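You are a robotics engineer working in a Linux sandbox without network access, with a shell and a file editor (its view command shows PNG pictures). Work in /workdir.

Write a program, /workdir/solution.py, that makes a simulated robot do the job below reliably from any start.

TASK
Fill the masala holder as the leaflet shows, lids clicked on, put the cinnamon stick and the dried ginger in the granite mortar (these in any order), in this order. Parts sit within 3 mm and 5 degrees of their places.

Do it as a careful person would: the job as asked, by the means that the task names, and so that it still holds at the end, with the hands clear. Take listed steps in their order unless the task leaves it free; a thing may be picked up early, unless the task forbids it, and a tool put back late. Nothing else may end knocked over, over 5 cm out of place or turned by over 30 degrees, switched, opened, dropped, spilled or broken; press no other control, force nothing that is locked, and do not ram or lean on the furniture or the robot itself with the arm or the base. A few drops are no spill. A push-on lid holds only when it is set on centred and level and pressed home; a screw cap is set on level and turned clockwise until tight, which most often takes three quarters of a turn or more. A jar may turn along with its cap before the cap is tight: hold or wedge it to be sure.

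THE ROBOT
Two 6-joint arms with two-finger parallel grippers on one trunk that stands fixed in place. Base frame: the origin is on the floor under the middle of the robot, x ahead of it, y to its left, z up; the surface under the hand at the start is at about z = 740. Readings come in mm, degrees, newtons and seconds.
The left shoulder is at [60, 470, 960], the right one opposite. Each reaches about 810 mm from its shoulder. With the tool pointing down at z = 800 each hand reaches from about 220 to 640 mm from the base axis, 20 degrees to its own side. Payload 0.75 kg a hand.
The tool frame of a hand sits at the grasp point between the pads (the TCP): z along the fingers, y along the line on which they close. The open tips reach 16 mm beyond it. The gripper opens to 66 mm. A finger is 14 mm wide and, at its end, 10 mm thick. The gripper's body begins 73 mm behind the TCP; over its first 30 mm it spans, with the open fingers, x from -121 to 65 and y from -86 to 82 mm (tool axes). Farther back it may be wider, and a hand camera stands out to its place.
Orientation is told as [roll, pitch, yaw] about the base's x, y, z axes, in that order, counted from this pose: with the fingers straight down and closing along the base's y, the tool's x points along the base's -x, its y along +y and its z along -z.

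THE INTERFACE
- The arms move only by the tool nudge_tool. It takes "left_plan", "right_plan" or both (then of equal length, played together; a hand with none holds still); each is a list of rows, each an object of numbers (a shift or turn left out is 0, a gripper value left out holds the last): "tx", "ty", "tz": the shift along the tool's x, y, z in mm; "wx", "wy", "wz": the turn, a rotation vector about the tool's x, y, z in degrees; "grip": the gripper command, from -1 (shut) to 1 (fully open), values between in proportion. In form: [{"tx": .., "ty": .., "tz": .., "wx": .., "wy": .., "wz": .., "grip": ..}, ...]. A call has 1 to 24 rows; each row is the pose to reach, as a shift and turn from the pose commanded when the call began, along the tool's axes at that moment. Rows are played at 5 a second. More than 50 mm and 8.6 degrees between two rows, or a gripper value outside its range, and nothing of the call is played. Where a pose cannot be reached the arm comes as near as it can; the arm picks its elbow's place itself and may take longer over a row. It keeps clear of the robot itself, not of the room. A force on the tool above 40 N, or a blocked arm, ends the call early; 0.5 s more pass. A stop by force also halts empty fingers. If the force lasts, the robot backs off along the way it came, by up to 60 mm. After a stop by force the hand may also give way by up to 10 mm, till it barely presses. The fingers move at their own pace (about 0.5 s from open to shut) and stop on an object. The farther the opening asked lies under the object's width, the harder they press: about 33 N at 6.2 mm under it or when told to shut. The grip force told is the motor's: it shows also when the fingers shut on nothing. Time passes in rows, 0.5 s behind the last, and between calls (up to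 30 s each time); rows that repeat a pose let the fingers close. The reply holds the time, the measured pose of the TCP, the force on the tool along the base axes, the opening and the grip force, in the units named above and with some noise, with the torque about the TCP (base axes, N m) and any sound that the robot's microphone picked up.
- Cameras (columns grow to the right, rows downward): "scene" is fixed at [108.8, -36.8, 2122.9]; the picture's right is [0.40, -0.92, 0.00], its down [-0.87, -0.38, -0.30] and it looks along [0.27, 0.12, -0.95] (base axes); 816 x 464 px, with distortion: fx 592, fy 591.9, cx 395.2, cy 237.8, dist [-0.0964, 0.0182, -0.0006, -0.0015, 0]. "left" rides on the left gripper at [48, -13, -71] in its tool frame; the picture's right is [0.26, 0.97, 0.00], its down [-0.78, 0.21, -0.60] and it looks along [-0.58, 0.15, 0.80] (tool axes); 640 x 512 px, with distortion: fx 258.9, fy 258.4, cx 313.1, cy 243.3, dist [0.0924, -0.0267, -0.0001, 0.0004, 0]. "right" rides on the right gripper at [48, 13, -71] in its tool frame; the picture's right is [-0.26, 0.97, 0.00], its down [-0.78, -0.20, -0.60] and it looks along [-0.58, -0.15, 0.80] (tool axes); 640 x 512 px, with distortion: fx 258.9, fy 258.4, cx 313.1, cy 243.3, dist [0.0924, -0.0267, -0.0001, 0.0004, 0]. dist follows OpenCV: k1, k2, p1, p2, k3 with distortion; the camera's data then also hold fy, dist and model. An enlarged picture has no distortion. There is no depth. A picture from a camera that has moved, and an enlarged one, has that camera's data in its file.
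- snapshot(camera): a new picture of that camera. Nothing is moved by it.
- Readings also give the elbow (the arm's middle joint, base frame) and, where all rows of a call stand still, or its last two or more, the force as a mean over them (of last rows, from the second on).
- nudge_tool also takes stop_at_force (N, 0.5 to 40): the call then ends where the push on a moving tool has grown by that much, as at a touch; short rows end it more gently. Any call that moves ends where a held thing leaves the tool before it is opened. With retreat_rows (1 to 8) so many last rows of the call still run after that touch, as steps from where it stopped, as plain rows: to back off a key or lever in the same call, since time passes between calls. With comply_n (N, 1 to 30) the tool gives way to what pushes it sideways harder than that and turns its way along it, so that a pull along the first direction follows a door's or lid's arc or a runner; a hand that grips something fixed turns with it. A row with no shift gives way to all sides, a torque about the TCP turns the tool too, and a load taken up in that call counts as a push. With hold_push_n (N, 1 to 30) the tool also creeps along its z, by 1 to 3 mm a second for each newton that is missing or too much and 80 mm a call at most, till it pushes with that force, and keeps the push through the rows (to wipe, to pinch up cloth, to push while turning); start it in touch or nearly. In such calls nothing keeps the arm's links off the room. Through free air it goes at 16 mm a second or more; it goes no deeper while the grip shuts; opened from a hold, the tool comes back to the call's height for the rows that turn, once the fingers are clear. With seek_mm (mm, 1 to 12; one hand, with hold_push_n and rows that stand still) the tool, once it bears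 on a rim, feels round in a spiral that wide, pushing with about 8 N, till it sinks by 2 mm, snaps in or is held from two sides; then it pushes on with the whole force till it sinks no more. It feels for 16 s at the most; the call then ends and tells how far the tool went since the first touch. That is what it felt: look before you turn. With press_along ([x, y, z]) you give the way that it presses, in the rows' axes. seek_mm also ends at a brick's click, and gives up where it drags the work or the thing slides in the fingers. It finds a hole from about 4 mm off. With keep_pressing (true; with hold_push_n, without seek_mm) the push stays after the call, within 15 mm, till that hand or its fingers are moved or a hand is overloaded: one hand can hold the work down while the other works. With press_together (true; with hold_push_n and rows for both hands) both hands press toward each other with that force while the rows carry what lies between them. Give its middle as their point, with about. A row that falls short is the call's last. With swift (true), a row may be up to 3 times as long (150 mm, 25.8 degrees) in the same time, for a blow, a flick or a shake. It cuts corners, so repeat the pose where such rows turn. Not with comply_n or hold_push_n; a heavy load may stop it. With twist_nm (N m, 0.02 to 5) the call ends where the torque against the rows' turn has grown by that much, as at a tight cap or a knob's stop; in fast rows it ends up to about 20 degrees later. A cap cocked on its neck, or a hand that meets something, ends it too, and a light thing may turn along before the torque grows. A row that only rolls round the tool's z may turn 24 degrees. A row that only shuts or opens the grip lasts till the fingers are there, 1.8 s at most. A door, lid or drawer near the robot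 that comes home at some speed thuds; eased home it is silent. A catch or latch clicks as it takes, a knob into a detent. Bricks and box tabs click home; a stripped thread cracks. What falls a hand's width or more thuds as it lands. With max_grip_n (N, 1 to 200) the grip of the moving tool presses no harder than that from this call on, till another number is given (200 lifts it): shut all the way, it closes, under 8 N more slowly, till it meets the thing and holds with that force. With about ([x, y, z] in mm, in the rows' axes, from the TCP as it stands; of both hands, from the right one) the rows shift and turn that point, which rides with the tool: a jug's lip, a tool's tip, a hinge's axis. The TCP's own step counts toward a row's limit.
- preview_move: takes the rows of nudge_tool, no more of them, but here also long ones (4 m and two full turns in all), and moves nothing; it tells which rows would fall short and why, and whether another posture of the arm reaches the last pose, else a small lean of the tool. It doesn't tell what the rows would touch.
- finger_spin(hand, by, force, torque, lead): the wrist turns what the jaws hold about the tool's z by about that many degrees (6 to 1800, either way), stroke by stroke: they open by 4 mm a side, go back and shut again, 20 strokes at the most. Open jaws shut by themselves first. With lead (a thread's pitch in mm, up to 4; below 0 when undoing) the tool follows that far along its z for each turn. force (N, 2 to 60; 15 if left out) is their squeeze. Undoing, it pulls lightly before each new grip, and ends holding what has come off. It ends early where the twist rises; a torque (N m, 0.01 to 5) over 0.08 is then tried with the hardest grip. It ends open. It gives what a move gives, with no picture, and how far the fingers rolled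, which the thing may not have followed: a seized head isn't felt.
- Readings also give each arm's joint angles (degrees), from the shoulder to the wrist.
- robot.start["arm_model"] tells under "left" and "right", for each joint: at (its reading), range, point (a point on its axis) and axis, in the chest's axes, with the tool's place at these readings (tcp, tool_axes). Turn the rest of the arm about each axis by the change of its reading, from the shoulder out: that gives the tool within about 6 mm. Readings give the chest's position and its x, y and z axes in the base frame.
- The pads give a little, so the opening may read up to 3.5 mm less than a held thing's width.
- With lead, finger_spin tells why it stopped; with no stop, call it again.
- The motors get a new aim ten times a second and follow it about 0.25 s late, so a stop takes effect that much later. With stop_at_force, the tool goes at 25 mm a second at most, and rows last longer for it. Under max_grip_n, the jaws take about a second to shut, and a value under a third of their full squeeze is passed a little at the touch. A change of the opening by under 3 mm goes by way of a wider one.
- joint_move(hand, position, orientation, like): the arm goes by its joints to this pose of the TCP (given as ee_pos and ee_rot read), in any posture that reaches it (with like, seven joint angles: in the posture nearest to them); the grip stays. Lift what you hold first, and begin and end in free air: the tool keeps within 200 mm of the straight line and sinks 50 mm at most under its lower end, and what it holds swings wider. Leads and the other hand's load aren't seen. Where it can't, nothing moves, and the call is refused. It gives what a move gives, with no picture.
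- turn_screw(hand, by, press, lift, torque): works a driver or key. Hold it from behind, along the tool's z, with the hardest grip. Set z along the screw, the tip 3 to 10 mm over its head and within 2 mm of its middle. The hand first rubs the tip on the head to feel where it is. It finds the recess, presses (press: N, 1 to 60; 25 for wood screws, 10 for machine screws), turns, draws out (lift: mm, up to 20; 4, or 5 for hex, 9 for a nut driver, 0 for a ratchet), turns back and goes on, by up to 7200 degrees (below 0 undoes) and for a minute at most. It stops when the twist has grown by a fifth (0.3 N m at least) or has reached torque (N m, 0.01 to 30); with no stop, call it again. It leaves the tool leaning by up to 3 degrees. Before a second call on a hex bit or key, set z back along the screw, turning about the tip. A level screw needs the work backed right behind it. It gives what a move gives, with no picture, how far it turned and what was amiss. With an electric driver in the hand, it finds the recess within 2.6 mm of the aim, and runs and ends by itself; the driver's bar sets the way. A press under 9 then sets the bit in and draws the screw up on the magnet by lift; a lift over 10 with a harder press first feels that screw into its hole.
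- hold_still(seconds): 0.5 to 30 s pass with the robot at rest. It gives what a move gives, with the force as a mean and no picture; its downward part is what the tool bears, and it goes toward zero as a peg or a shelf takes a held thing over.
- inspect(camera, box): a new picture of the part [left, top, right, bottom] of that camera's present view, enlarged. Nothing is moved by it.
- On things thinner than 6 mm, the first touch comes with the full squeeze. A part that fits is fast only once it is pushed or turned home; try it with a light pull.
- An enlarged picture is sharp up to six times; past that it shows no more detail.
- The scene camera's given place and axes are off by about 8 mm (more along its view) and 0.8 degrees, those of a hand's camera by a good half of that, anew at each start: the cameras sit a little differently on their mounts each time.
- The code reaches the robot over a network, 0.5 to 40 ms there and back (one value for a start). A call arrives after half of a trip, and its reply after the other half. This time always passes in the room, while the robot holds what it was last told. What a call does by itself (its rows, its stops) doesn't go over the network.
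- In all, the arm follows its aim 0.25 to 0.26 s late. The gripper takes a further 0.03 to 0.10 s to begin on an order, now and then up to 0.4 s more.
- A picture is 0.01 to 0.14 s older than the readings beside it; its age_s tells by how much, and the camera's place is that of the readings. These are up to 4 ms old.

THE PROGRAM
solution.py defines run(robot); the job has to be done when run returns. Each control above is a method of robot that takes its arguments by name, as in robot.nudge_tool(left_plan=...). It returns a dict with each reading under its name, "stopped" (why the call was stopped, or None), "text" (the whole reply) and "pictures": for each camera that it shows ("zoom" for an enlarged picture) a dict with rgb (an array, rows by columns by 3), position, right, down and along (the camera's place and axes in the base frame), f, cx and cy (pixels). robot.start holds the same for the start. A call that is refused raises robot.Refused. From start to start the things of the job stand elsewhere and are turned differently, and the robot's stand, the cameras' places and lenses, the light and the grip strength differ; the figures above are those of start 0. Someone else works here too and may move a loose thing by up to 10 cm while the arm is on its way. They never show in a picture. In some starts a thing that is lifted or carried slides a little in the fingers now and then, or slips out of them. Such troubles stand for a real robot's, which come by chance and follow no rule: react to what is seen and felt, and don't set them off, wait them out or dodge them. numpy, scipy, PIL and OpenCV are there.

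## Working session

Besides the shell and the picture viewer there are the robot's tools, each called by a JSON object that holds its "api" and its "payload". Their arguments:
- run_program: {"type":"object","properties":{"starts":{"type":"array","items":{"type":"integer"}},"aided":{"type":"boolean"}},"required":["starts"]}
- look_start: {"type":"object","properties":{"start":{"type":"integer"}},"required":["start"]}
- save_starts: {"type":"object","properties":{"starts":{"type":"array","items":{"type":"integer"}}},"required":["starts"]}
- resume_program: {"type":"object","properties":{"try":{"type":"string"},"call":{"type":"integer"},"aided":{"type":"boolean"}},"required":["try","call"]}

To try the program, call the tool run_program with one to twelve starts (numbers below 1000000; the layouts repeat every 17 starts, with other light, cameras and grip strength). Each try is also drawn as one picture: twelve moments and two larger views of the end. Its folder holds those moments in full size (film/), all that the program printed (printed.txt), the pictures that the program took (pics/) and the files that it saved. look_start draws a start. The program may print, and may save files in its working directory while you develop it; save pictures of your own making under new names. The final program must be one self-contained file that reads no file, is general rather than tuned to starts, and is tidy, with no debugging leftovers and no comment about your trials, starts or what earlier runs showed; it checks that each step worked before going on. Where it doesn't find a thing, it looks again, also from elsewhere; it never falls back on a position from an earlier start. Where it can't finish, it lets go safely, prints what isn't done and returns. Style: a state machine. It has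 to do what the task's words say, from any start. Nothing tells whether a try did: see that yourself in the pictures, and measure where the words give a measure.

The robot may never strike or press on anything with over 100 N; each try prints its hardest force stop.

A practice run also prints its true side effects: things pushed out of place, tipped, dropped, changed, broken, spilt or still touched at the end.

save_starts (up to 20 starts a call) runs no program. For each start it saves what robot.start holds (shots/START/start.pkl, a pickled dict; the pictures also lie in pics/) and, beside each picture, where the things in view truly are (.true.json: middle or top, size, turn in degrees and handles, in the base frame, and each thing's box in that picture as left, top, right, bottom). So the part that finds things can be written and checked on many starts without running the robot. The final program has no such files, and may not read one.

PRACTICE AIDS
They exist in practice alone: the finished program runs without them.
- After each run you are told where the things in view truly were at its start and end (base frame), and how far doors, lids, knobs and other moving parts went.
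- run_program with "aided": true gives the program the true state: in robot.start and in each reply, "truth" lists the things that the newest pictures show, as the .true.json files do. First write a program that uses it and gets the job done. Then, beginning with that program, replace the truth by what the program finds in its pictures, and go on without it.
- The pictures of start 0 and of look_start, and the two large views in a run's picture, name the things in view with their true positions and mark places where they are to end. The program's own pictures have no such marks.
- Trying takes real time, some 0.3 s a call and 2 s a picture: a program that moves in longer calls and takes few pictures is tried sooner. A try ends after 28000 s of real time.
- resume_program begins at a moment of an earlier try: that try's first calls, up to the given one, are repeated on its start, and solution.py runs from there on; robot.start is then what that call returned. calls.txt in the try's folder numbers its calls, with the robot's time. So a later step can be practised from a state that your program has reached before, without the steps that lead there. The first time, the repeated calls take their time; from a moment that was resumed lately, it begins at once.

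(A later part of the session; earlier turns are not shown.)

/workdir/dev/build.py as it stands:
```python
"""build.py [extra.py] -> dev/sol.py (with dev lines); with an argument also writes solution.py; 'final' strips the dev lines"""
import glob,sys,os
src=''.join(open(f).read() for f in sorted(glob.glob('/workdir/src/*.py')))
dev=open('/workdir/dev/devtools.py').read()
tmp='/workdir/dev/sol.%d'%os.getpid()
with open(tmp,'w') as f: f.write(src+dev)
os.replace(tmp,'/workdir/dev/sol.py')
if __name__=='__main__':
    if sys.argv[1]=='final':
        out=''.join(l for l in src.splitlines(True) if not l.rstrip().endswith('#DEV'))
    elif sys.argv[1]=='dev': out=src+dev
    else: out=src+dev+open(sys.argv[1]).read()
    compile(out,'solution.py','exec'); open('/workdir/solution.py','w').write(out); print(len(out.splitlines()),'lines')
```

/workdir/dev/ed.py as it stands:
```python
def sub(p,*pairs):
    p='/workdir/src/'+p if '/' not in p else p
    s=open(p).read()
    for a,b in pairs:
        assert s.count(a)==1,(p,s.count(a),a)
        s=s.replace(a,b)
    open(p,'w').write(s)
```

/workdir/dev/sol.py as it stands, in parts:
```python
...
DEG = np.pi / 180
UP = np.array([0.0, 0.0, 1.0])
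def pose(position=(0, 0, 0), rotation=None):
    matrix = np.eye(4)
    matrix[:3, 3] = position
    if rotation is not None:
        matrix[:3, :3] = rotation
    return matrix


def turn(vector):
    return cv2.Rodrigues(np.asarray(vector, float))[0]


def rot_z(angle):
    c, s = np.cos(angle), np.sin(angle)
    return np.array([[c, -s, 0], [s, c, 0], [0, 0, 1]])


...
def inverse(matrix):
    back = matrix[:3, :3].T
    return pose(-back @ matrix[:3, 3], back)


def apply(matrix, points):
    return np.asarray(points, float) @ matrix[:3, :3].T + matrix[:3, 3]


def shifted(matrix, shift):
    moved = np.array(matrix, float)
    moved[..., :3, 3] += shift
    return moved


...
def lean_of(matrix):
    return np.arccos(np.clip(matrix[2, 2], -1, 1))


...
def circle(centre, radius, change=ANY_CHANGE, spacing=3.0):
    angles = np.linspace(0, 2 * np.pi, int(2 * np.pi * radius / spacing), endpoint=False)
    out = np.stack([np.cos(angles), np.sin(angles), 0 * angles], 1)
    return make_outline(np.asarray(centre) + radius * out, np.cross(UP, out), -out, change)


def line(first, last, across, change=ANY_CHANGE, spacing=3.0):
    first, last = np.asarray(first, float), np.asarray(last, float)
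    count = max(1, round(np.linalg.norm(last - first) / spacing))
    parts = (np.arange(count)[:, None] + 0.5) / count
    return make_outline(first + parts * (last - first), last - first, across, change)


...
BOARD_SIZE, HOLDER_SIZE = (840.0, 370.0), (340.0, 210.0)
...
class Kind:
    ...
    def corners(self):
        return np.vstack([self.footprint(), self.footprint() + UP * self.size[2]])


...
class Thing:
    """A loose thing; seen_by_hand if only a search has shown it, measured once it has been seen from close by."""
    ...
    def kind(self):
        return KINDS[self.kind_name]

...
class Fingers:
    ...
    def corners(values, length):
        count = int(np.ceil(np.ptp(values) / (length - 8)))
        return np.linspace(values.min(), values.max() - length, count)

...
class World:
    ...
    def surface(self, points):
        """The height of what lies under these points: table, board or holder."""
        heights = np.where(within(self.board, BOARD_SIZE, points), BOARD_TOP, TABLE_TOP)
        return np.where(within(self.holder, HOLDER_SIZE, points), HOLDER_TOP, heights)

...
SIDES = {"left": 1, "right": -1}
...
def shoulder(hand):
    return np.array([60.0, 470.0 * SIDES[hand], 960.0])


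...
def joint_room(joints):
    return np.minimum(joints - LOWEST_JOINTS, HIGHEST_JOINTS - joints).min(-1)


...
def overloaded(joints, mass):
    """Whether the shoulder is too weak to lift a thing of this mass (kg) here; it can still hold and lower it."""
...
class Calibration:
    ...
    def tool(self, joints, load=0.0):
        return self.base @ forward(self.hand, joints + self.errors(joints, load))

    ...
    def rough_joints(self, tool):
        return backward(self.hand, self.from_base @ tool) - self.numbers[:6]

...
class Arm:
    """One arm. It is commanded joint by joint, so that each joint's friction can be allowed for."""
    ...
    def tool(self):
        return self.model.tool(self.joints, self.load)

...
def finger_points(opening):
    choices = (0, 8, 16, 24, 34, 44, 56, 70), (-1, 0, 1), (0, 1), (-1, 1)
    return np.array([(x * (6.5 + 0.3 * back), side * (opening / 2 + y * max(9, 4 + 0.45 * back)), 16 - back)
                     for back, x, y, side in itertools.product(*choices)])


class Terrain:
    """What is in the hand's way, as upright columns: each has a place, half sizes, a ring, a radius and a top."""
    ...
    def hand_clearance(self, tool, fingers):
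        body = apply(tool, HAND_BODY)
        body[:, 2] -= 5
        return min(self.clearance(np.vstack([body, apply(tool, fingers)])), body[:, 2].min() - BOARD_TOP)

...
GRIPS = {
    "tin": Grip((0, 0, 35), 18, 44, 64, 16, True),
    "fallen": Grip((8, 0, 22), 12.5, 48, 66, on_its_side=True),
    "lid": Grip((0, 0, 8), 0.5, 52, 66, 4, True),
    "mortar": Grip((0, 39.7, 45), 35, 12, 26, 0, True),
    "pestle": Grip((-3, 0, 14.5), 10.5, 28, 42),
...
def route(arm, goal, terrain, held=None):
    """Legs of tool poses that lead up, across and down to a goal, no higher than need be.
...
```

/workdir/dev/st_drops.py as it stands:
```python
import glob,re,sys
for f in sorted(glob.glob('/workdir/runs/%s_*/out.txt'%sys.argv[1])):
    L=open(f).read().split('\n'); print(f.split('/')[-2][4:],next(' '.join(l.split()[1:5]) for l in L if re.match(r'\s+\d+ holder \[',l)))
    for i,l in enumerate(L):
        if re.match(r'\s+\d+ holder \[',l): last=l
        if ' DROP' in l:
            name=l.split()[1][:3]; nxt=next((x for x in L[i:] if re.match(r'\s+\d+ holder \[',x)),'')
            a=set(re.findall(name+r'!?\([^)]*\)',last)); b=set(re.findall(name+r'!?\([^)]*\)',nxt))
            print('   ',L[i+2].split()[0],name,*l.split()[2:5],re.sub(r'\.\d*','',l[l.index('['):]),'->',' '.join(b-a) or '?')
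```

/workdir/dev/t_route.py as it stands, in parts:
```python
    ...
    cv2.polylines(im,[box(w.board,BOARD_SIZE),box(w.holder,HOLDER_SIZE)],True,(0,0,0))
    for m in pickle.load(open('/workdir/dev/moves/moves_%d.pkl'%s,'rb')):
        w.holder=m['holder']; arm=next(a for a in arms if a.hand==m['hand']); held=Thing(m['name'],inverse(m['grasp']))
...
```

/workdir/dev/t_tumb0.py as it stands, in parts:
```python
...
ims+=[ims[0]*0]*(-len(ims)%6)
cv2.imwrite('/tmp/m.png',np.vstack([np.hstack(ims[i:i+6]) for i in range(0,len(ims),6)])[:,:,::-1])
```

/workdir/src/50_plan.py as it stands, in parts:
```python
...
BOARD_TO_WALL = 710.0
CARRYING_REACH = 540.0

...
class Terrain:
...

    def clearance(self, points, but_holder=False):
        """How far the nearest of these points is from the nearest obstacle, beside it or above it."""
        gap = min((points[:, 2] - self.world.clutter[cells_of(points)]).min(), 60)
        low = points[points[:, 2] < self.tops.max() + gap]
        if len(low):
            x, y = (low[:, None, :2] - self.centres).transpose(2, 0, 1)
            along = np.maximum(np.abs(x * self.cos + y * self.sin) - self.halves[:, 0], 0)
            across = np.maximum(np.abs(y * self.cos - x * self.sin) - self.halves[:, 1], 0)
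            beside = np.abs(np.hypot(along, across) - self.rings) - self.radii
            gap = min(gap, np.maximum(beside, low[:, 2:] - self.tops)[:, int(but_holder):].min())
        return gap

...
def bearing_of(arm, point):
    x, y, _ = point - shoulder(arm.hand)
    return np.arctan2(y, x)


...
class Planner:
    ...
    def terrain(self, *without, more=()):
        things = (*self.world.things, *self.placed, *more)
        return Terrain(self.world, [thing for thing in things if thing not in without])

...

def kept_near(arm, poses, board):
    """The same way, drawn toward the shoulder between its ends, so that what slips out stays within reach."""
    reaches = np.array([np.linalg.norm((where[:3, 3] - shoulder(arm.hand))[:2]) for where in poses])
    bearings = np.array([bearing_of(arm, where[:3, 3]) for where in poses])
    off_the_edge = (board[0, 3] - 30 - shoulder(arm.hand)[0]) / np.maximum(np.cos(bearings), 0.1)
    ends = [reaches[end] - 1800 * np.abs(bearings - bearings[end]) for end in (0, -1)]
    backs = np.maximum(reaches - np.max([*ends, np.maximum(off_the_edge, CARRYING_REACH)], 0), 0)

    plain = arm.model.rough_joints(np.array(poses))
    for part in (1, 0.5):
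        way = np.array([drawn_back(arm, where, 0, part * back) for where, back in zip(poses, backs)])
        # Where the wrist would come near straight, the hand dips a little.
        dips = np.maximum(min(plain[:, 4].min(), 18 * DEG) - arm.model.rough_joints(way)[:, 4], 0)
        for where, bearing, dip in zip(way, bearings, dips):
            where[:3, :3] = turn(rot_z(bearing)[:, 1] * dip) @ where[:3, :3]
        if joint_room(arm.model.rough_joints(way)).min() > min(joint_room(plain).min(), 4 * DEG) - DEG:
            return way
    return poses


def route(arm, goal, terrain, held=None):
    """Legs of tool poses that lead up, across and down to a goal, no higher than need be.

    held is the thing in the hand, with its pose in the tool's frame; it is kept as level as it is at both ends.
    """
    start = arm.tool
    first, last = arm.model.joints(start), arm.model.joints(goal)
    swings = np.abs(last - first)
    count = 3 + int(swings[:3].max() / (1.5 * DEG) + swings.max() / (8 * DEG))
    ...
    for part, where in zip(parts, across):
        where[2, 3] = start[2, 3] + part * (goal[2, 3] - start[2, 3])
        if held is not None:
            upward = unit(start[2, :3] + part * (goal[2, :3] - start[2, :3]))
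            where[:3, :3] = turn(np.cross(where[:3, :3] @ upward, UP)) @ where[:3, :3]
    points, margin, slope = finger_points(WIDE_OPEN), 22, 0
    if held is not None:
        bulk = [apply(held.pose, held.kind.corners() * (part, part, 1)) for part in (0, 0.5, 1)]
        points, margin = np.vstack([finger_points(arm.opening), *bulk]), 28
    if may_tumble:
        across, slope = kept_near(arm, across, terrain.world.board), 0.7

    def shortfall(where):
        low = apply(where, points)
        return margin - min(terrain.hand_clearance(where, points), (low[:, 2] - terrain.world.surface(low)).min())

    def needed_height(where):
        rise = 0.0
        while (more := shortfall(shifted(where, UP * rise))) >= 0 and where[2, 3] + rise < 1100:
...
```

```bash
cd /workdir && ./py dev/st_drops.py 030 | cut -c1-100; ./py dev/st_drops.py 032 | cut -c1-100; sed -n 1,25p dev/t_plan.py; cat src/00_geometry.py
```

```text
start1003 holder [495.4 69.84] -89.6
    197.2 pep 10 of 45 [581 325 795] -> pep(576,372,746/0)
    271.9 tea 11 of 40 [421  27 800] -> tea(355,44,746/0)
    347.9 car 12 of 36 [412 240 798] -> car(356,282,746/0)
    422.2 clo 25 of 30 [558 189 808] -> clo!(567,215,768/5)
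start1004 holder [489.34 -34.64] -90.5
    214.5 car 17 of 57 [473 262 827] -> car(436,308,746/0)
    294.1 pep 8 of 22 [397 146 831] -> pep(428,196,746/0)
    399.0 clo 13 of 34 [458 108 802] -> clo(414,98,766/0)
    479.7 tea 37 of 46 [339   7 791] -> tea!(324,25,746/0)
start1005 holder [433.99 67.73] -90.2
    261.7 tea 45 of 52 [499 -49 830] -> tea(495,-35,766/1)
    333.7 car 23 of 35 [472 119 798] -> car(440,139,766/0)
    426.4 clo 16 of 32 [557 309 795] -> clo(574,378,746/0)
start1007 holder [458.68 70.17] -87.9
    175.2 pep 30 of 39 [514   39 796] -> pep(499,52,766/1)
    246.1 tea 10 of 33 [502 244 799] -> tea(533,302,746/0)
    361.7 car 14 of 33 [471 226  799 ] -> car(429,275,746/0)
    431.7 clo 17 of 31 [507 302 779] -> clo(469,368,746/0)
start1011 holder [514.36 -45.43] -89.2
    173.8 tea 29 of 52 [544 -34 800 ] -> tea(589,-3,764/30)
    278.8 car 20 of 57 [539 217 796] -> car(570,289,746/0)
    359.7 clo 17 of 40 [460 106 797 ] -> clo(445,79,766/0)
    432.1 pep 20 of 27 [352   79 781] -> ?
start1013 holder [550.89 -20.06] -5.0
    267.6 tea 28 of 43 [599  79 825 ] -> tea(568,123,746/0)
    555.5 pep 29 of 36 [547  38 798] -> pep(533,64,766/0)
    645.1 car 22 of 60 [506 185 834] -> ?
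    709.1 clo 21 of 27 [387  28 798] -> clo(419,49,766/1)
start1016 holder [508.23 80.56] -96.6
    157.8 tea 14 of 26 [546  27 799] -> tea(550,110,766/1)
    233.9 pep 33 of 61 [511 171 799] -> pep(527,210,766/1)
    346.9 car 10 of 36 [580 312 796] -> car(592,373,746/0)
    425.5 clo 30 of 34 [587 190 803] -> ?
start1018 holder [445.14 -24.89] -89.9
    227.5 car 11 of 35 [531 116 801] -> car(613,110,746/15)
    324.3 pep 17 of 34 [392 129 800] -> ?
    397.7 clo 8 of 29 [367 148 796 ] -> clo(348,186,746/0)
    483.5 tea 21 of 38 [410 108  801] -> tea(459,184,746/0)
start1003 holder [495.38 69.87] -89.6
    216.1 pep 10 of 45 [582 327 796] -> pep!(583,314,746/1)
start1004 holder [489.32 -34.6 ]
    236.6 car 17 of 57 [473 260 828] -> car(428,306,746/0)
    330.7 pep 8 of 24 [407  163 828] -> pep(433,210,746/0)
    449.3 clo 12 of 32 [454 102 800] -> clo(402,102,766/0)
    538.4 tea 37 of 46 [340   5 790] -> tea!(322,23,747/2)
start1005 holder [434. 67.66] -90.2
    193.0 pep 30 of 41 [490   48 795] -> pep(469,88,766/1)
    276.4 tea 45 of 52 [499 -51  833  ] -> tea(494,-33,766/1)
    357.4 car 23 of 35 [473 120 799] -> car(439,139,766/0)
    432.0 clo 15 of 29 [529 301 790] -> clo!(801,292,741/2)
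start1011 holder [514.3 -45.46] -89.2
    201.2 tea 29 of 52 [547 -35 802 ] -> tea!(556,-5,766/30)
    256.1 car 15 of 39 [530 278 793] -> car(543,345,746/0)
start1016 holder [508.21 80.58] -96.6
    171.8 tea 14 of 26 [546  26 799] -> tea(551,107,766/1)
    257.1 pep 33 of 61 [511 172 798] -> pep(525,209,766/1)
    383.3 car 10 of 37 [581 317 794] -> car(592,379,746/0)
    467.6 clo 30 of 34 [588 192 801] -> clo!(601,171,767/32)
start1018 holder [445.18 -24.98] -89.9
    244.8 car 11 of 35 [532 115 799] -> car!(634,108,744/11)
    297.3 pep 27 of 55 [452  99 801] -> pep!(473,206,747/2)
    520.7 clo 8 of 31 [330 108 795] -> clo(286,131,746/0)
    630.6 tea 20 of 37 [407 104 800] -> tea(453,184,746/0)
from tops import *
import time,sys,os,copy
class FakeArm:
    def __init__(s,h): s.hand=h; s.model=Calibration(h,np.eye(4)); s.side=SIDES[h]; s.mishaps=[]
if os.path.exists('/workdir/dev/worlds.pkl'): W=pickle.load(open('/workdir/dev/worlds.pkl','rb'))
else:
    W={}
    for s in range(17):
        top,T=top_of(s); w=World(); w.take_in(top); w.update([],set()); w.top=None; W[s]=w
    pickle.dump(W,open('/workdir/dev/worlds.pkl','wb'))
arms=[FakeArm(h) for h in SIDES]
def simulate(w):
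    w.first_holder=w.holder; done=[]; out=[]; w.slack=0; w.room_in_view=np.full(GRID.shape[:2],999.)
    for _ in range(40):
        P=Planner(arms,w,done)
        if not P.due: break
        pull=P.pull() if not done else None
        m=P.room_for(pull) if pull else P.next_move()
        if pull and not m:
            out.append('PULL %s %s -> %s awk %.0f>%.0f'%(pull.arm.hand,(pull.end-pull.start)[:2,3].round(),(as_step(inverse(w.holder)@pull.holder)/spread(1,1))[[0,1,5]].round(),P.awkwardness(w.holder),P.awkwardness(pull.holder))); w.holder=pull.holder; continue
        if m is None:
            out.append('NONE:'+','.join(x.name+' %.1f'%least(P.settings(x,P.terrain())) for x in P.due)+str([(t.pose[:3,3].round().tolist(),float(least(P.picks(t,P.terrain(t))))) for t in w.things if t.name in [x.name for x in P.due]])); done+=P.due; w.things=[t for t in w.things if t.name not in [x.name for x in P.due]]; continue
        tilt=np.arcsin(-m.grasp[2,0])/DEG
        out.append('%s%s %s%.0f/%.0f'%('' if m.seat else '>',m.thing.name[:3],m.arm.hand[0].upper(),tilt,m.effort))
        m.thing.pose=m.end if m.seat else levelled(m.end,746)
"""Fill the masala holder as its leaflet shows, then put the cinnamon and the ginger in the mortar.

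Before each move the things are found from above, in enlargements of the scene camera's picture.
The hands' cameras, calibrated on the holder, then guide the grasp and the setting down and check
the result. A state machine (class Job, at the end) takes each next step from what has been seen.

Lengths are in mm, angles in radians unless a name says otherwise, and poses are 4x4 matrices.
"""
import collections
import contextlib
import copy
import functools
import itertools
import re
from dataclasses import dataclass, replace

import cv2
import numpy as np
from scipy import ndimage
from scipy.spatial.transform import Rotation

cv2.setNumThreads(1)

# ---------------------------------------------------------------- geometry

DEG = np.pi / 180
UP = np.array([0.0, 0.0, 1.0])


def pose(position=(0, 0, 0), rotation=None):
    matrix = np.eye(4)
    matrix[:3, 3] = position
    if rotation is not None:
        matrix[:3, :3] = rotation
    return matrix


def turn(vector):
    return cv2.Rodrigues(np.asarray(vector, float))[0]


def rot_z(angle):
    c, s = np.cos(angle), np.sin(angle)
    return np.array([[c, -s, 0], [s, c, 0], [0, 0, 1]])


def rot_y(angle):
    c, s = np.cos(angle), np.sin(angle)
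    return np.array([[c, 0, s], [0, 1, 0], [-s, 0, c]])


def flat(x, y, z, yaw=0.0):
    return pose((x, y, z), rot_z(yaw))


def inverse(matrix):
    back = matrix[:3, :3].T
    return pose(-back @ matrix[:3, 3], back)


def apply(matrix, points):
    return np.asarray(points, float) @ matrix[:3, :3].T + matrix[:3, 3]


def shifted(matrix, shift):
    moved = np.array(matrix, float)
    moved[..., :3, 3] += shift
    return moved


def step(six):
    """The pose made of a shift and a rotation vector."""
    return pose(six[:3], turn(six[3:]))


def as_step(matrix):
    return np.r_[matrix[:3, 3], Rotation.from_matrix(matrix[:3, :3]).as_rotvec()]


def between(first, second, part):
    swing = as_step(inverse(first) @ second)[3:]
    return pose(first[:3, 3] + part * (second[:3, 3] - first[:3, 3]), first[:3, :3] @ turn(part * swing))


def unit(vector):
    return vector / np.sqrt((vector * vector).sum(-1, keepdims=True) + 1e-24)


def wrap(angle):
    return (angle + np.pi) % (2 * np.pi) - np.pi


def yaw_of(matrix):
    return np.arctan2(matrix[1, 0], matrix[0, 0])


def lean_of(matrix):
    return np.arccos(np.clip(matrix[2, 2], -1, 1))


def apart(first, second):
    """The level distance between two poses."""
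    return float(np.linalg.norm(first[:2, 3] - second[:2, 3]))


def spread(shift, tilt_deg):
    """Six standard deviations from those of a shift and of a turn."""
    return np.r_[np.broadcast_to(shift, 3), np.broadcast_to(tilt_deg, 3) * DEG]
```

```bash
cd /workdir && mkdir -p /tmp/bak && cp -r src /tmp/bak/src_034 && cp -r src dev/src_034 && cat > dev/t_route2.py <<'E'
"""draw the carrying routes of the cached moves, with time-weighted exposure"""
from t_plan import *
ims=[]; rows=[]; EX=collections.defaultdict(list)
class A2(FakeArm):
    load=0.0
    paced=Arm.paced
arms=[A2(h) for h in SIDES]
for s in map(int,sys.argv[1:]):
    w=copy.deepcopy(W[s]); w.slack=0; im=np.full((330,600,3),255,np.uint8)
    px=lambda p: np.c_[(650-p[:,1])/2,(835-p[:,0])/2].astype(np.int32)
    im[cv2.resize((w.clutter>0)[::-1,::-1].astype(np.uint8),None,fx=1,fy=1)[:315,7:607].nonzero()]=210
    box=lambda F,S: px(apply(F,np.array([(-1,-1,0),(1,-1,0),(1,1,0),(-1,1,0)])*(S[0]/2,S[1]/2,0)))
    cv2.polylines(im,[box(w.board,BOARD_SIZE),box(w.holder,HOLDER_SIZE)],True,(0,0,0))
    for m in pickle.load(open('/workdir/dev/moves/moves_%d.pkl'%s,'rb')):
        w.holder=m['holder']; arm=next(a for a in arms if a.hand==m['hand']); held=Thing(m['name'],inverse(m['grasp']))
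        arm.tool=m['start']@m['grasp']; arm.opening=GRIPS[held.kind_name].width
        goal=shifted(m['end'],UP*(28+m['depth']))@m['grasp']; t0=time.time()
        T=Terrain(w,[Thing(*o) for o in m['others']])
        legs=route(arm,goal,T,held); dt=time.time()-t0
        J=np.array([j for leg in legs for j in arm.paced(leg,24)])
        path=np.array([arm.model.tool(j) for j in J]); foot=(path@held.pose)[:,:3,3]; h=foot[:,2]-w.surface(foot)
        mass=held.kind.mass
        up=(np.diff(J[:,1])<-0.02*DEG)&overloaded(J[1:],mass)
        lean=np.array([lean_of(p@held.pose) for p in path])/DEG
        clear=min(T.hand_clearance(p,np.vstack([finger_points(arm.opening),apply(held.pose,held.kind.corners())])) for p,hh in zip(path,h) if hh>26 or p is path[-1]) if (h>26).any() else 99
        rows.append((s,m['name'],dt,joint_room(J).min()/DEG,np.abs(np.diff(J,axis=0)).max()/DEG,up.sum(),h.max(),np.linalg.norm(np.diff(foot,axis=0),axis=1).sum(),lean.max()-max(lean_of(m["start"]),lean_of(m["end"]))/DEG,len(J),clear))
        reach=np.min([np.linalg.norm(foot[:,:2]-shoulder(a.hand)[:2],axis=1) for a in arms],0)
        EX[held.kind_name].append(np.c_[h,foot[:,0]-(w.board[0,3]-195),reach,lean,np.full(len(h),1/len(h))])
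        P=px(foot)
        if held.kind_name in os.environ.get('K','tin'):
            for a,b,hh in zip(P,P[1:],h): cv2.line(im,tuple(map(int,a)),tuple(map(int,b)),(int(np.clip(255-(hh-28)*6,0,255)),140*(m['hand']=='right'),int(np.clip((hh-28)*6,0,255))),1,cv2.LINE_AA)
        cv2.putText(im,m['name'][:3],tuple(map(int,P[0])),0,.35,(0,0,0)); cv2.circle(im,tuple(map(int,P[0])),int(held.kind.size[0]/4),(150,150,150))
    cv2.putText(im,str(s),(5,20),0,.7,(0,0,0)); ims.append(im)
print('cpu max %.1f mean %.1f; mean top height %.0f, mean length %.0f rows %.1f'%(max(r[2] for r in rows),np.mean([r[2] for r in rows]),np.mean([r[6] for r in rows]),np.mean([r[7] for r in rows]),np.mean([r[9] for r in rows])))
for k,v in EX.items():
    h,e,r,l,wt=np.vstack(v).T; n=len(v); f=lambda c: c.sum()/n
    print('%-8s n %d rows/move %.1f: >38 %.1f >50 %.1f >65 %.1f | edge<80&>38 %.2f edge<80 %.1f | far>600 %.1f far&>38 %.1f | lean>8 %.1f'%(k,n,len(h)/n,f(h>38),f(h>50),f(h>65),f((e<80)&(h>38)),f(e<80),f(r>600),f((r>600)&(h>38)),f(l>8)))
for r in rows:
    if r[3]<1 or r[4]>10 or r[5] or r[6]>130 or r[8]>8: print("%d %s cpu %.1f room %.1f jump %.1f overloaded-up %d top %.0f len %.0f lean %.0f rows %d clear %.0f"%r)
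ims+=[ims[0]*0]*(len(ims)%2); cv2.imwrite('/tmp/m.png',np.vstack([np.hstack(ims[i:i+2]) for i in range(0,len(ims),2)])[:1000])
E
time ./py dev/t_route2.py 13 0 1 2 4 8 3 5 6 7 9 10 11 12 14 15 16
```

```text
cpu max 2.9 mean 0.6; mean top height 73, mean length 372 rows 34.6
tin      n 83 rows/move 35.7: >38 13.6 >50 5.7 >65 2.9 | edge<80&>38 2.41 edge<80 5.2 | far>600 10.3 far&>38 3.7 | lean>8 1.3
lid      n 86 rows/move 35.8: >38 24.1 >50 19.3 >65 16.1 | edge<80&>38 1.59 edge<80 3.0 | far>600 11.2 far&>38 8.9 | lean>8 1.4
mortar   n 22 rows/move 42.2: >38 36.1 >50 35.3 >65 32.5 | edge<80&>38 1.18 edge<80 1.5 | far>600 3.1 far&>38 3.1 | lean>8 0.0
pestle   n 18 rows/move 29.8: >38 18.3 >50 10.8 >65 6.9 | edge<80&>38 0.17 edge<80 0.8 | far>600 3.1 far&>38 0.6 | lean>8 0.0
scoop    n 18 rows/move 38.9: >38 25.3 >50 4.8 >65 2.1 | edge<80&>38 1.39 edge<80 5.2 | far>600 1.8 far&>38 1.3 | lean>8 0.0
cinnamon n 22 rows/move 28.0: >38 21.7 >50 17.4 >65 14.0 | edge<80&>38 4.68 edge<80 8.2 | far>600 1.8 far&>38 1.3 | lean>8 0.2
ginger   n 24 rows/move 26.2: >38 19.0 >50 14.5 >65 11.0 | edge<80&>38 6.08 edge<80 11.0 | far>600 0.8 far&>38 0.4 | lean>8 0.0
13 tea cpu 0.2 room 7.0 jump 3.7 overloaded-up 0 top 50 len 326 lean 10 rows 27 clear 29
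1 lid cpu 0.9 room 9.8 jump 3.9 overloaded-up 0 top 57 len 722 lean 13 rows 50 clear 24
1 mortar cpu 0.8 room 6.5 jump 4.2 overloaded-up 2 top 97 len 523 lean 0 rows 37 clear 32
8 lid cpu 0.2 room 9.0 jump 4.3 overloaded-up 0 top 72 len 413 lean 10 rows 37 clear 28
3 lid cpu 0.4 room 7.9 jump 3.9 overloaded-up 0 top 99 len 536 lean 18 rows 41 clear 27
6 tea cpu 0.7 room 6.3 jump 4.3 overloaded-up 0 top 52 len 630 lean 9 rows 51 clear 13
6 lid cpu 0.4 room 6.3 jump 4.0 overloaded-up 0 top 97 len 398 lean 10 rows 33 clear 17
9 tea cpu 0.3 room 10.9 jump 4.1 overloaded-up 0 top 72 len 501 lean 10 rows 42 clear 27
10 tea cpu 0.6 room 9.7 jump 3.9 overloaded-up 0 top 88 len 528 lean 12 rows 41 clear 29
12 lid cpu 0.4 room 8.3 jump 4.3 overloaded-up 0 top 91 len 365 lean 9 rows 36 clear 24
12 mortar cpu 1.0 room 2.6 jump 4.2 overloaded-up 2 top 97 len 476 lean 0 rows 39 clear 29
15 cinnamon cpu 0.8 room 4.6 jump 4.3 overloaded-up 0 top 86 len 558 lean 10 rows 60 clear 19
real	3m44.301s
user	3m43.259s
sys	0m0.217s
```

View /tmp/m.png

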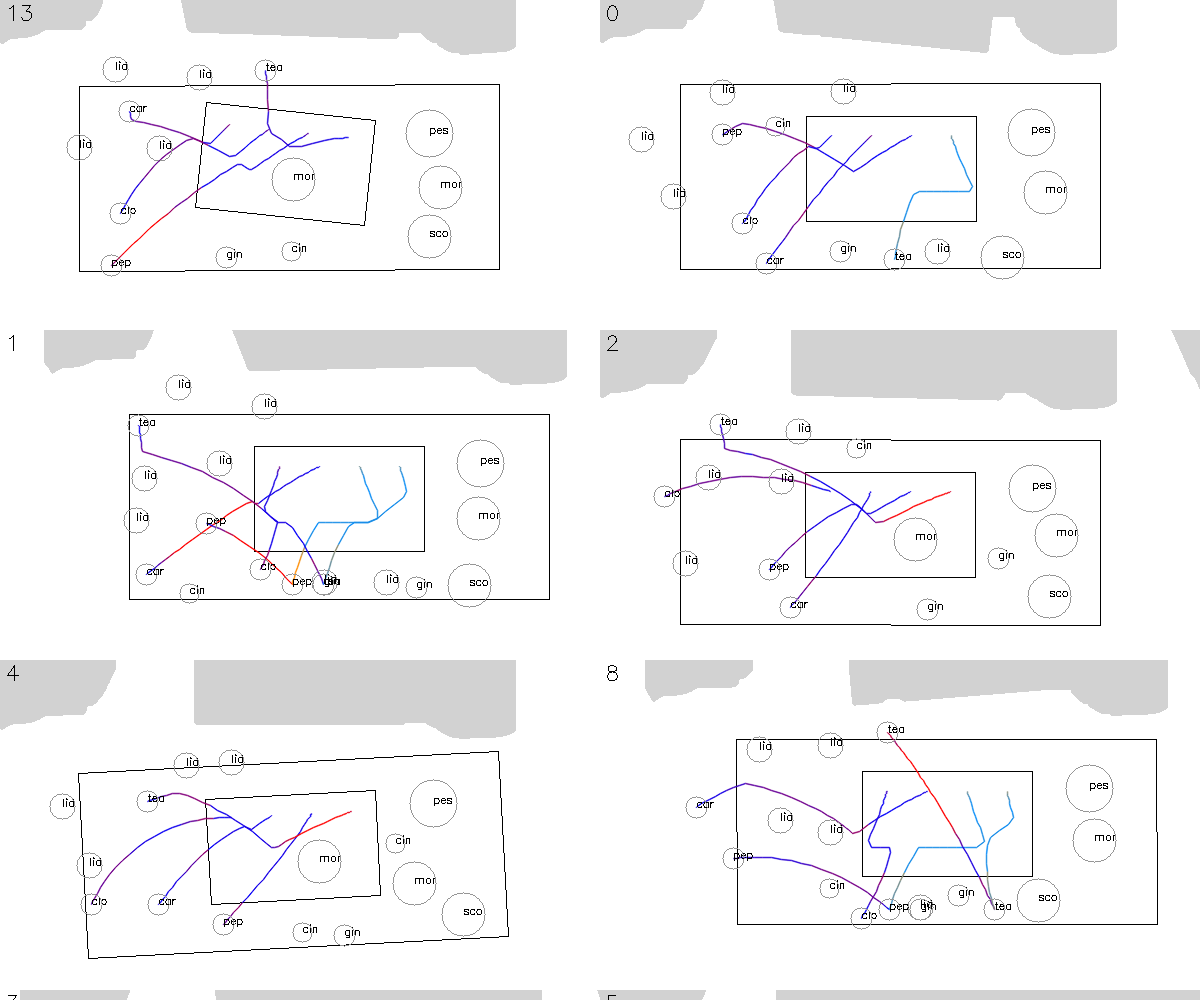

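```bash
cd /workdir && cat > /tmp/e.py <<'E'
from ed import sub
import re
s=open('/workdir/src/50_plan.py').read()
old=s[s.index('def kept_near('):s.index('def route(')]
new='''def bent(arm, poses, held, terrain):
    """The same way, bent so that what slips out falls least far, and neither near the table's edge nor out of reach."""
    parts, world = np.linspace(0, 1, len(poses)), terrain.world
    bulges = 3 * parts * (1 - parts) * np.array([1 - parts, parts])
    pulls = np.array(list(itertools.product(*[(-260, -160, -80, 0, 80, 160, 260)] * 4))).reshape(-1, 2, 2)
    plain = np.array(poses) @ held.pose
    feet = plain[:, :3, 3] + bulges.T @ pulls @ np.eye(2, 3)

    surface = world.surface(feet)
    fall = terrain.tops_near(feet, held.kind.size[0] / 2 + 5 + CARRYING_MARGIN) + CARRYING_MARGIN - surface
    to_edge = apply(inverse(world.board), feet)[..., 1] + BOARD_SIZE[1] / 2
    reach = np.linalg.norm((feet - shoulder(arm.hand))[..., :2], axis=-1)
    loss = 1 + (np.maximum(100 - to_edge, 0) / 35) ** 2 + (np.maximum(reach - 540, 0) / 70) ** 2
    risks = 0.5 + (np.maximum(fall / CARRYING_MARGIN, 1) ** 2 * loss)
    costs = (np.linalg.norm(np.gradient(feet[..., :2], axis=1), axis=-1) * risks).sum(1)

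    least_room = min(joint_room(arm.model.rough_joints(np.array(poses))).min(), 4 * DEG) - DEG
    least_wrist = min(arm.model.rough_joints(np.array(poses))[:, 4].min(), 18 * DEG)
    for places in feet[costs.argsort()[:60]]:
        swings = bearing_of(arm, places) - bearing_of(arm, plain[:, :3, 3])
        way = np.array([pose(place, rot_z(swing) @ where[:3, :3]) for place, swing, where in zip(places, swings, plain)])
        # Where the wrist would come near straight, the hand dips a little.
        dips = np.maximum(least_wrist - arm.model.rough_joints(way @ inverse(held.pose))[:, 4], 0)
        for where, dip in zip(way, dips):
            where[:3, :3] = turn(rot_z(bearing_of(arm, where[:3, 3]))[:, 1] * dip) @ where[:3, :3]
        if dips.max() < 12 * DEG and joint_room(arm.model.rough_joints(way @ inverse(held.pose))).min() > least_room:
            return way @ inverse(held.pose)
    return poses


'''
sub('50_plan.py',(old,new),
('CARRYING_REACH = 540.0','CARRYING_MARGIN, RAMP = 28.0, 0.7'),
('''    x, y, _ = point - shoulder(arm.hand)
''','''    x, y, _ = (point - shoulder(arm.hand)).T
'''),
('''    def clearance(self, points, but_holder=False):''','''    def beside(self, points):
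        """The level distance of each point from each column."""
        x, y = np.moveaxis(points[..., None, :2] - self.centres, -1, 0)
        along = np.maximum(np.abs(x * self.cos + y * self.sin) - self.halves[:, 0], 0)
        across = np.maximum(np.abs(y * self.cos - x * self.sin) - self.halves[:, 1], 0)
        return np.abs(np.hypot(along, across) - self.rings) - self.radii

    def tops_near(self, points, radius):
        """The height of the highest obstacle within a radius of each point, with a ramp that leads up to it."""
        return (self.tops - RAMP * np.maximum(self.beside(points) - radius, 0)).max(-1)

    def clearance(self, points, but_holder=False):'''),
('''            x, y = (low[:, None, :2] - self.centres).transpose(2, 0, 1)
            along = np.maximum(np.abs(x * self.cos + y * self.sin) - self.halves[:, 0], 0)
            across = np.maximum(np.abs(y * self.cos - x * self.sin) - self.halves[:, 1], 0)
            beside = np.abs(np.hypot(along, across) - self.rings) - self.radii
            gap = min(gap, np.maximum(beside, low[:, 2:] - self.tops)[:, int(but_holder):].min())
''','''            gap = min(gap, np.maximum(self.beside(low), low[:, 2:] - self.tops)[:, int(but_holder):].min())
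'''),
('''*bulk]), 28
''','''*bulk]), CARRYING_MARGIN
'''),
('kept_near(arm, across, terrain.world.board), 0.7','bent(arm, across, held, terrain), RAMP'),
)
E
./py /tmp/e.py && python dev/build.py dev >/dev/null; (./py dev/t_route2.py 13 0 1 2 4 8 3 5 6 7 9 10 11 12 14 15 16)
```

```text
cpu max 3.7 mean 1.2; mean top height 67, mean length 385 rows 35.1
tin      n 83 rows/move 34.7: >38 11.7 >50 3.9 >65 1.2 | edge<80&>38 2.53 edge<80 5.2 | far>600 9.2 far&>38 2.9 | lean>8 1.6
lid      n 86 rows/move 36.1: >38 22.2 >50 16.7 >65 13.4 | edge<80&>38 1.56 edge<80 3.0 | far>600 10.9 far&>38 8.6 | lean>8 1.8
mortar   n 22 rows/move 42.2: >38 36.1 >50 35.3 >65 32.5 | edge<80&>38 1.18 edge<80 1.5 | far>600 3.1 far&>38 3.1 | lean>8 0.0
pestle   n 18 rows/move 38.8: >38 18.2 >50 3.2 >65 0.0 | edge<80&>38 0.17 edge<80 0.6 | far>600 3.7 far&>38 0.7 | lean>8 0.0
scoop    n 18 rows/move 39.9: >38 20.7 >50 2.7 >65 0.1 | edge<80&>38 0.33 edge<80 4.1 | far>600 1.7 far&>38 0.7 | lean>8 0.0
cinnamon n 22 rows/move 27.6: >38 20.4 >50 16.5 >65 12.4 | edge<80&>38 3.82 edge<80 7.7 | far>600 1.9 far&>38 1.3 | lean>8 0.0
ginger   n 24 rows/move 26.4: >38 20.0 >50 14.8 >65 10.5 | edge<80&>38 5.88 edge<80 9.8 | far>600 0.9 far&>38 0.4 | lean>8 0.0
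13 tea cpu 0.9 room 7.0 jump 3.9 overloaded-up 0 top 52 len 320 lean 11 rows 28 clear 28
1 lid cpu 1.9 room 9.3 jump 3.3 overloaded-up 0 top 56 len 678 lean 12 rows 46 clear 24
1 mortar cpu 0.8 room 6.5 jump 4.2 overloaded-up 2 top 97 len 523 lean 0 rows 37 clear 32
8 tea cpu 1.2 room -2.3 jump 4.3 overloaded-up 0 top 91 len 608 lean 1 rows 67 clear 13
8 lid cpu 0.5 room 8.9 jump 4.3 overloaded-up 0 top 72 len 462 lean 12 rows 39 clear 28
3 lid cpu 1.0 room 8.7 jump 3.8 overloaded-up 0 top 96 len 498 lean 12 rows 38 clear 28
6 tea cpu 1.5 room 6.3 jump 4.4 overloaded-up 0 top 52 len 647 lean 8 rows 57 clear 13
7 lid cpu 1.7 room 3.3 jump 4.4 overloaded-up 0 top 52 len 554 lean 10 rows 61 clear 24
9 tea cpu 0.6 room 9.3 jump 4.0 overloaded-up 0 top 52 len 522 lean 11 rows 42 clear 25
10 tea cpu 0.8 room 8.7 jump 3.8 overloaded-up 0 top 89 len 577 lean 12 rows 42 clear 28
10 cardamom cpu 0.6 room 6.3 jump 4.1 overloaded-up 0 top 50 len 585 lean 10 rows 43 clear 26
12 lid cpu 0.7 room 8.3 jump 4.3 overloaded-up 0 top 92 len 402 lean 11 rows 34 clear 24
12 mortar cpu 0.7 room 2.6 jump 4.2 overloaded-up 2 top 97 len 476 lean 0 rows 39 clear 29
15 lid cpu 0.8 room 9.4 jump 4.2 overloaded-up 0 top 93 len 503 lean 9 rows 42 clear 28
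```

View /tmp/m.png

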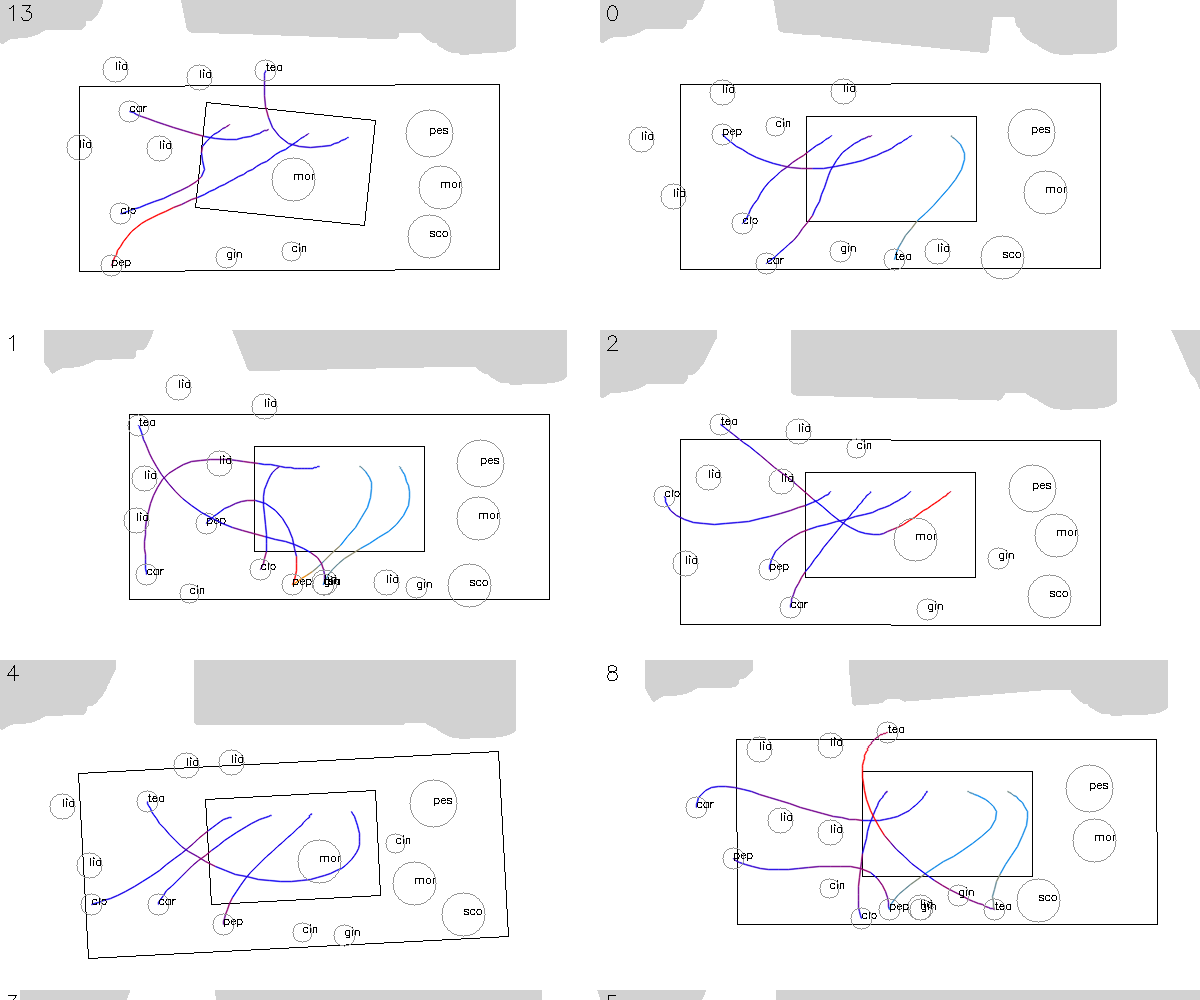

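```bash
cd /workdir && cat > /tmp/e.py <<'E'
from ed import sub
s=open('/workdir/src/50_plan.py').read()
old=s[s.index('def bent('):]
new='''def bent(arm, poses, held, terrain):
    """The same way, bent so that what slips out falls least far, and neither near the table's edge nor out of reach."""
    parts, world = np.linspace(0, 1, len(poses)), terrain.world
    bulges = 3 * parts * (1 - parts) * np.array([1 - parts, parts])
    pulls = np.array(list(itertools.product(*[(-260, -160, -80, 0, 80, 160, 260)] * 4))).reshape(-1, 2, 2)
    plain = np.array(poses) @ held.pose
    feet = plain[:, :3, 3] + bulges.T @ pulls @ np.eye(2, 3)

    bulk = max(held.kind.size[0] / 2, arm.opening / 2 + 20)
    fall = np.maximum(terrain.tops_near(feet, bulk + CARRYING_MARGIN) - world.surface(feet), 0) + CARRYING_MARGIN
    to_edge = apply(inverse(world.board), feet)[..., 1] + BOARD_SIZE[1] / 2
    reach = np.linalg.norm((feet - shoulder(arm.hand))[..., :2], axis=-1)
    loss = 1 + (np.maximum(100 - to_edge, 0) / 50) ** 2 + (np.maximum(reach - 540, 0) / 80) ** 2
    steps = np.linalg.norm(np.gradient(feet[..., :2], axis=1), axis=-1)
    costs = (steps * (1 + loss * (fall / CARRYING_MARGIN) ** 2.5)).sum(1)

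    def joints(way):
        return arm.model.rough_joints(way @ inverse(held.pose))

    for places in feet[costs.argsort()[:60]]:
        bearings = bearing_of(arm, places)
        swings = bearings - bearing_of(arm, plain[:, :3, 3])
        way = np.array([pose(at, rot_z(swing) @ where[:3, :3]) for at, swing, where in zip(places, swings, plain)])
        # Where the wrist would come near straight, the hand dips a little.
        dips = np.maximum(min(joints(plain)[:, 4].min(), 18 * DEG) - joints(way)[:, 4], 0)
        for where, bearing, dip in zip(way, bearings, dips):
            where[:3, :3] = turn(rot_z(bearing)[:, 1] * dip) @ where[:3, :3]
        ample = min(joint_room(joints(plain)).min(), 4 * DEG) - DEG
        if dips.max() < 12 * DEG and joint_room(joints(way)).min() > ample:
            return way @ inverse(held.pose)
    return poses


'''+old[old.index('def route('):]
new=new.replace('''        across, slope = bent(''','''        terrain = terrain.slimmed(CARRYING_MARGIN - 16)
        across, slope = bent(''')
sub('50_plan.py',(old,new),
('''    def beside(self, points):''','''    def slimmed(self, by):
        """The same terrain for a way that needs less room beside the obstacles than above them."""
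        slim = copy.copy(self)
        slim.radii = self.radii - by
        return slim

    def beside(self, points):'''))
E
./py /tmp/e.py && python dev/build.py dev >/dev/null; (K=tin ./py dev/t_route2.py 13 0 1 2 4 8 3 5 6 7 9 10 11 12 14 15 16)
```

```text
cpu max 4.2 mean 1.3; mean top height 65, mean length 380 rows 34.8
tin      n 83 rows/move 33.9: >38 7.8 >50 2.7 >65 0.5 | edge<80&>38 1.57 edge<80 5.1 | far>600 8.8 far&>38 1.4 | lean>8 1.6
lid      n 86 rows/move 37.0: >38 20.9 >50 15.9 >65 12.1 | edge<80&>38 0.87 edge<80 2.8 | far>600 11.0 far&>38 8.3 | lean>8 1.8
mortar   n 22 rows/move 42.2: >38 36.1 >50 35.3 >65 32.5 | edge<80&>38 1.18 edge<80 1.5 | far>600 3.1 far&>38 3.1 | lean>8 0.0
pestle   n 18 rows/move 37.0: >38 14.7 >50 2.1 >65 0.0 | edge<80&>38 0.00 edge<80 0.6 | far>600 3.6 far&>38 0.7 | lean>8 0.0
scoop    n 18 rows/move 38.6: >38 12.0 >50 2.3 >65 0.0 | edge<80&>38 0.11 edge<80 4.1 | far>600 1.6 far&>38 0.4 | lean>8 0.0
cinnamon n 22 rows/move 27.2: >38 18.1 >50 14.8 >65 11.1 | edge<80&>38 1.86 edge<80 7.0 | far>600 1.8 far&>38 1.0 | lean>8 0.0
ginger   n 24 rows/move 26.1: >38 17.8 >50 13.6 >65 10.0 | edge<80&>38 3.79 edge<80 9.5 | far>600 0.9 far&>38 0.4 | lean>8 0.0
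13 tea cpu 0.6 room 7.0 jump 3.6 overloaded-up 0 top 52 len 306 lean 9 rows 27 clear 24
1 lid cpu 1.9 room 9.3 jump 3.3 overloaded-up 0 top 56 len 662 lean 12 rows 45 clear 22
1 mortar cpu 0.6 room 6.5 jump 4.2 overloaded-up 2 top 97 len 523 lean 0 rows 37 clear 32
8 tea cpu 1.3 room -3.0 jump 4.4 overloaded-up 0 top 78 len 593 lean 1 rows 65 clear 10
8 lid cpu 0.5 room 8.4 jump 4.2 overloaded-up 0 top 72 len 463 lean 12 rows 39 clear 20
3 lid cpu 0.9 room 8.7 jump 3.8 overloaded-up 0 top 94 len 498 lean 12 rows 38 clear 23
6 tea cpu 1.5 room 6.3 jump 4.4 overloaded-up 0 top 52 len 619 lean 8 rows 53 clear 13
7 lid cpu 2.0 room 4.3 jump 4.4 overloaded-up 0 top 52 len 568 lean 8 rows 60 clear 23
9 tea cpu 0.5 room 9.7 jump 4.2 overloaded-up 0 top 53 len 597 lean 11 rows 45 clear 26
10 tea cpu 1.0 room 8.1 jump 3.8 overloaded-up 0 top 86 len 584 lean 12 rows 43 clear 20
10 cardamom cpu 0.7 room 6.2 jump 4.1 overloaded-up 0 top 50 len 569 lean 10 rows 43 clear 24
12 lid cpu 0.7 room 8.3 jump 4.2 overloaded-up 0 top 86 len 399 lean 11 rows 35 clear 24
12 mortar cpu 0.6 room 2.6 jump 4.2 overloaded-up 2 top 97 len 476 lean 0 rows 39 clear 29
```

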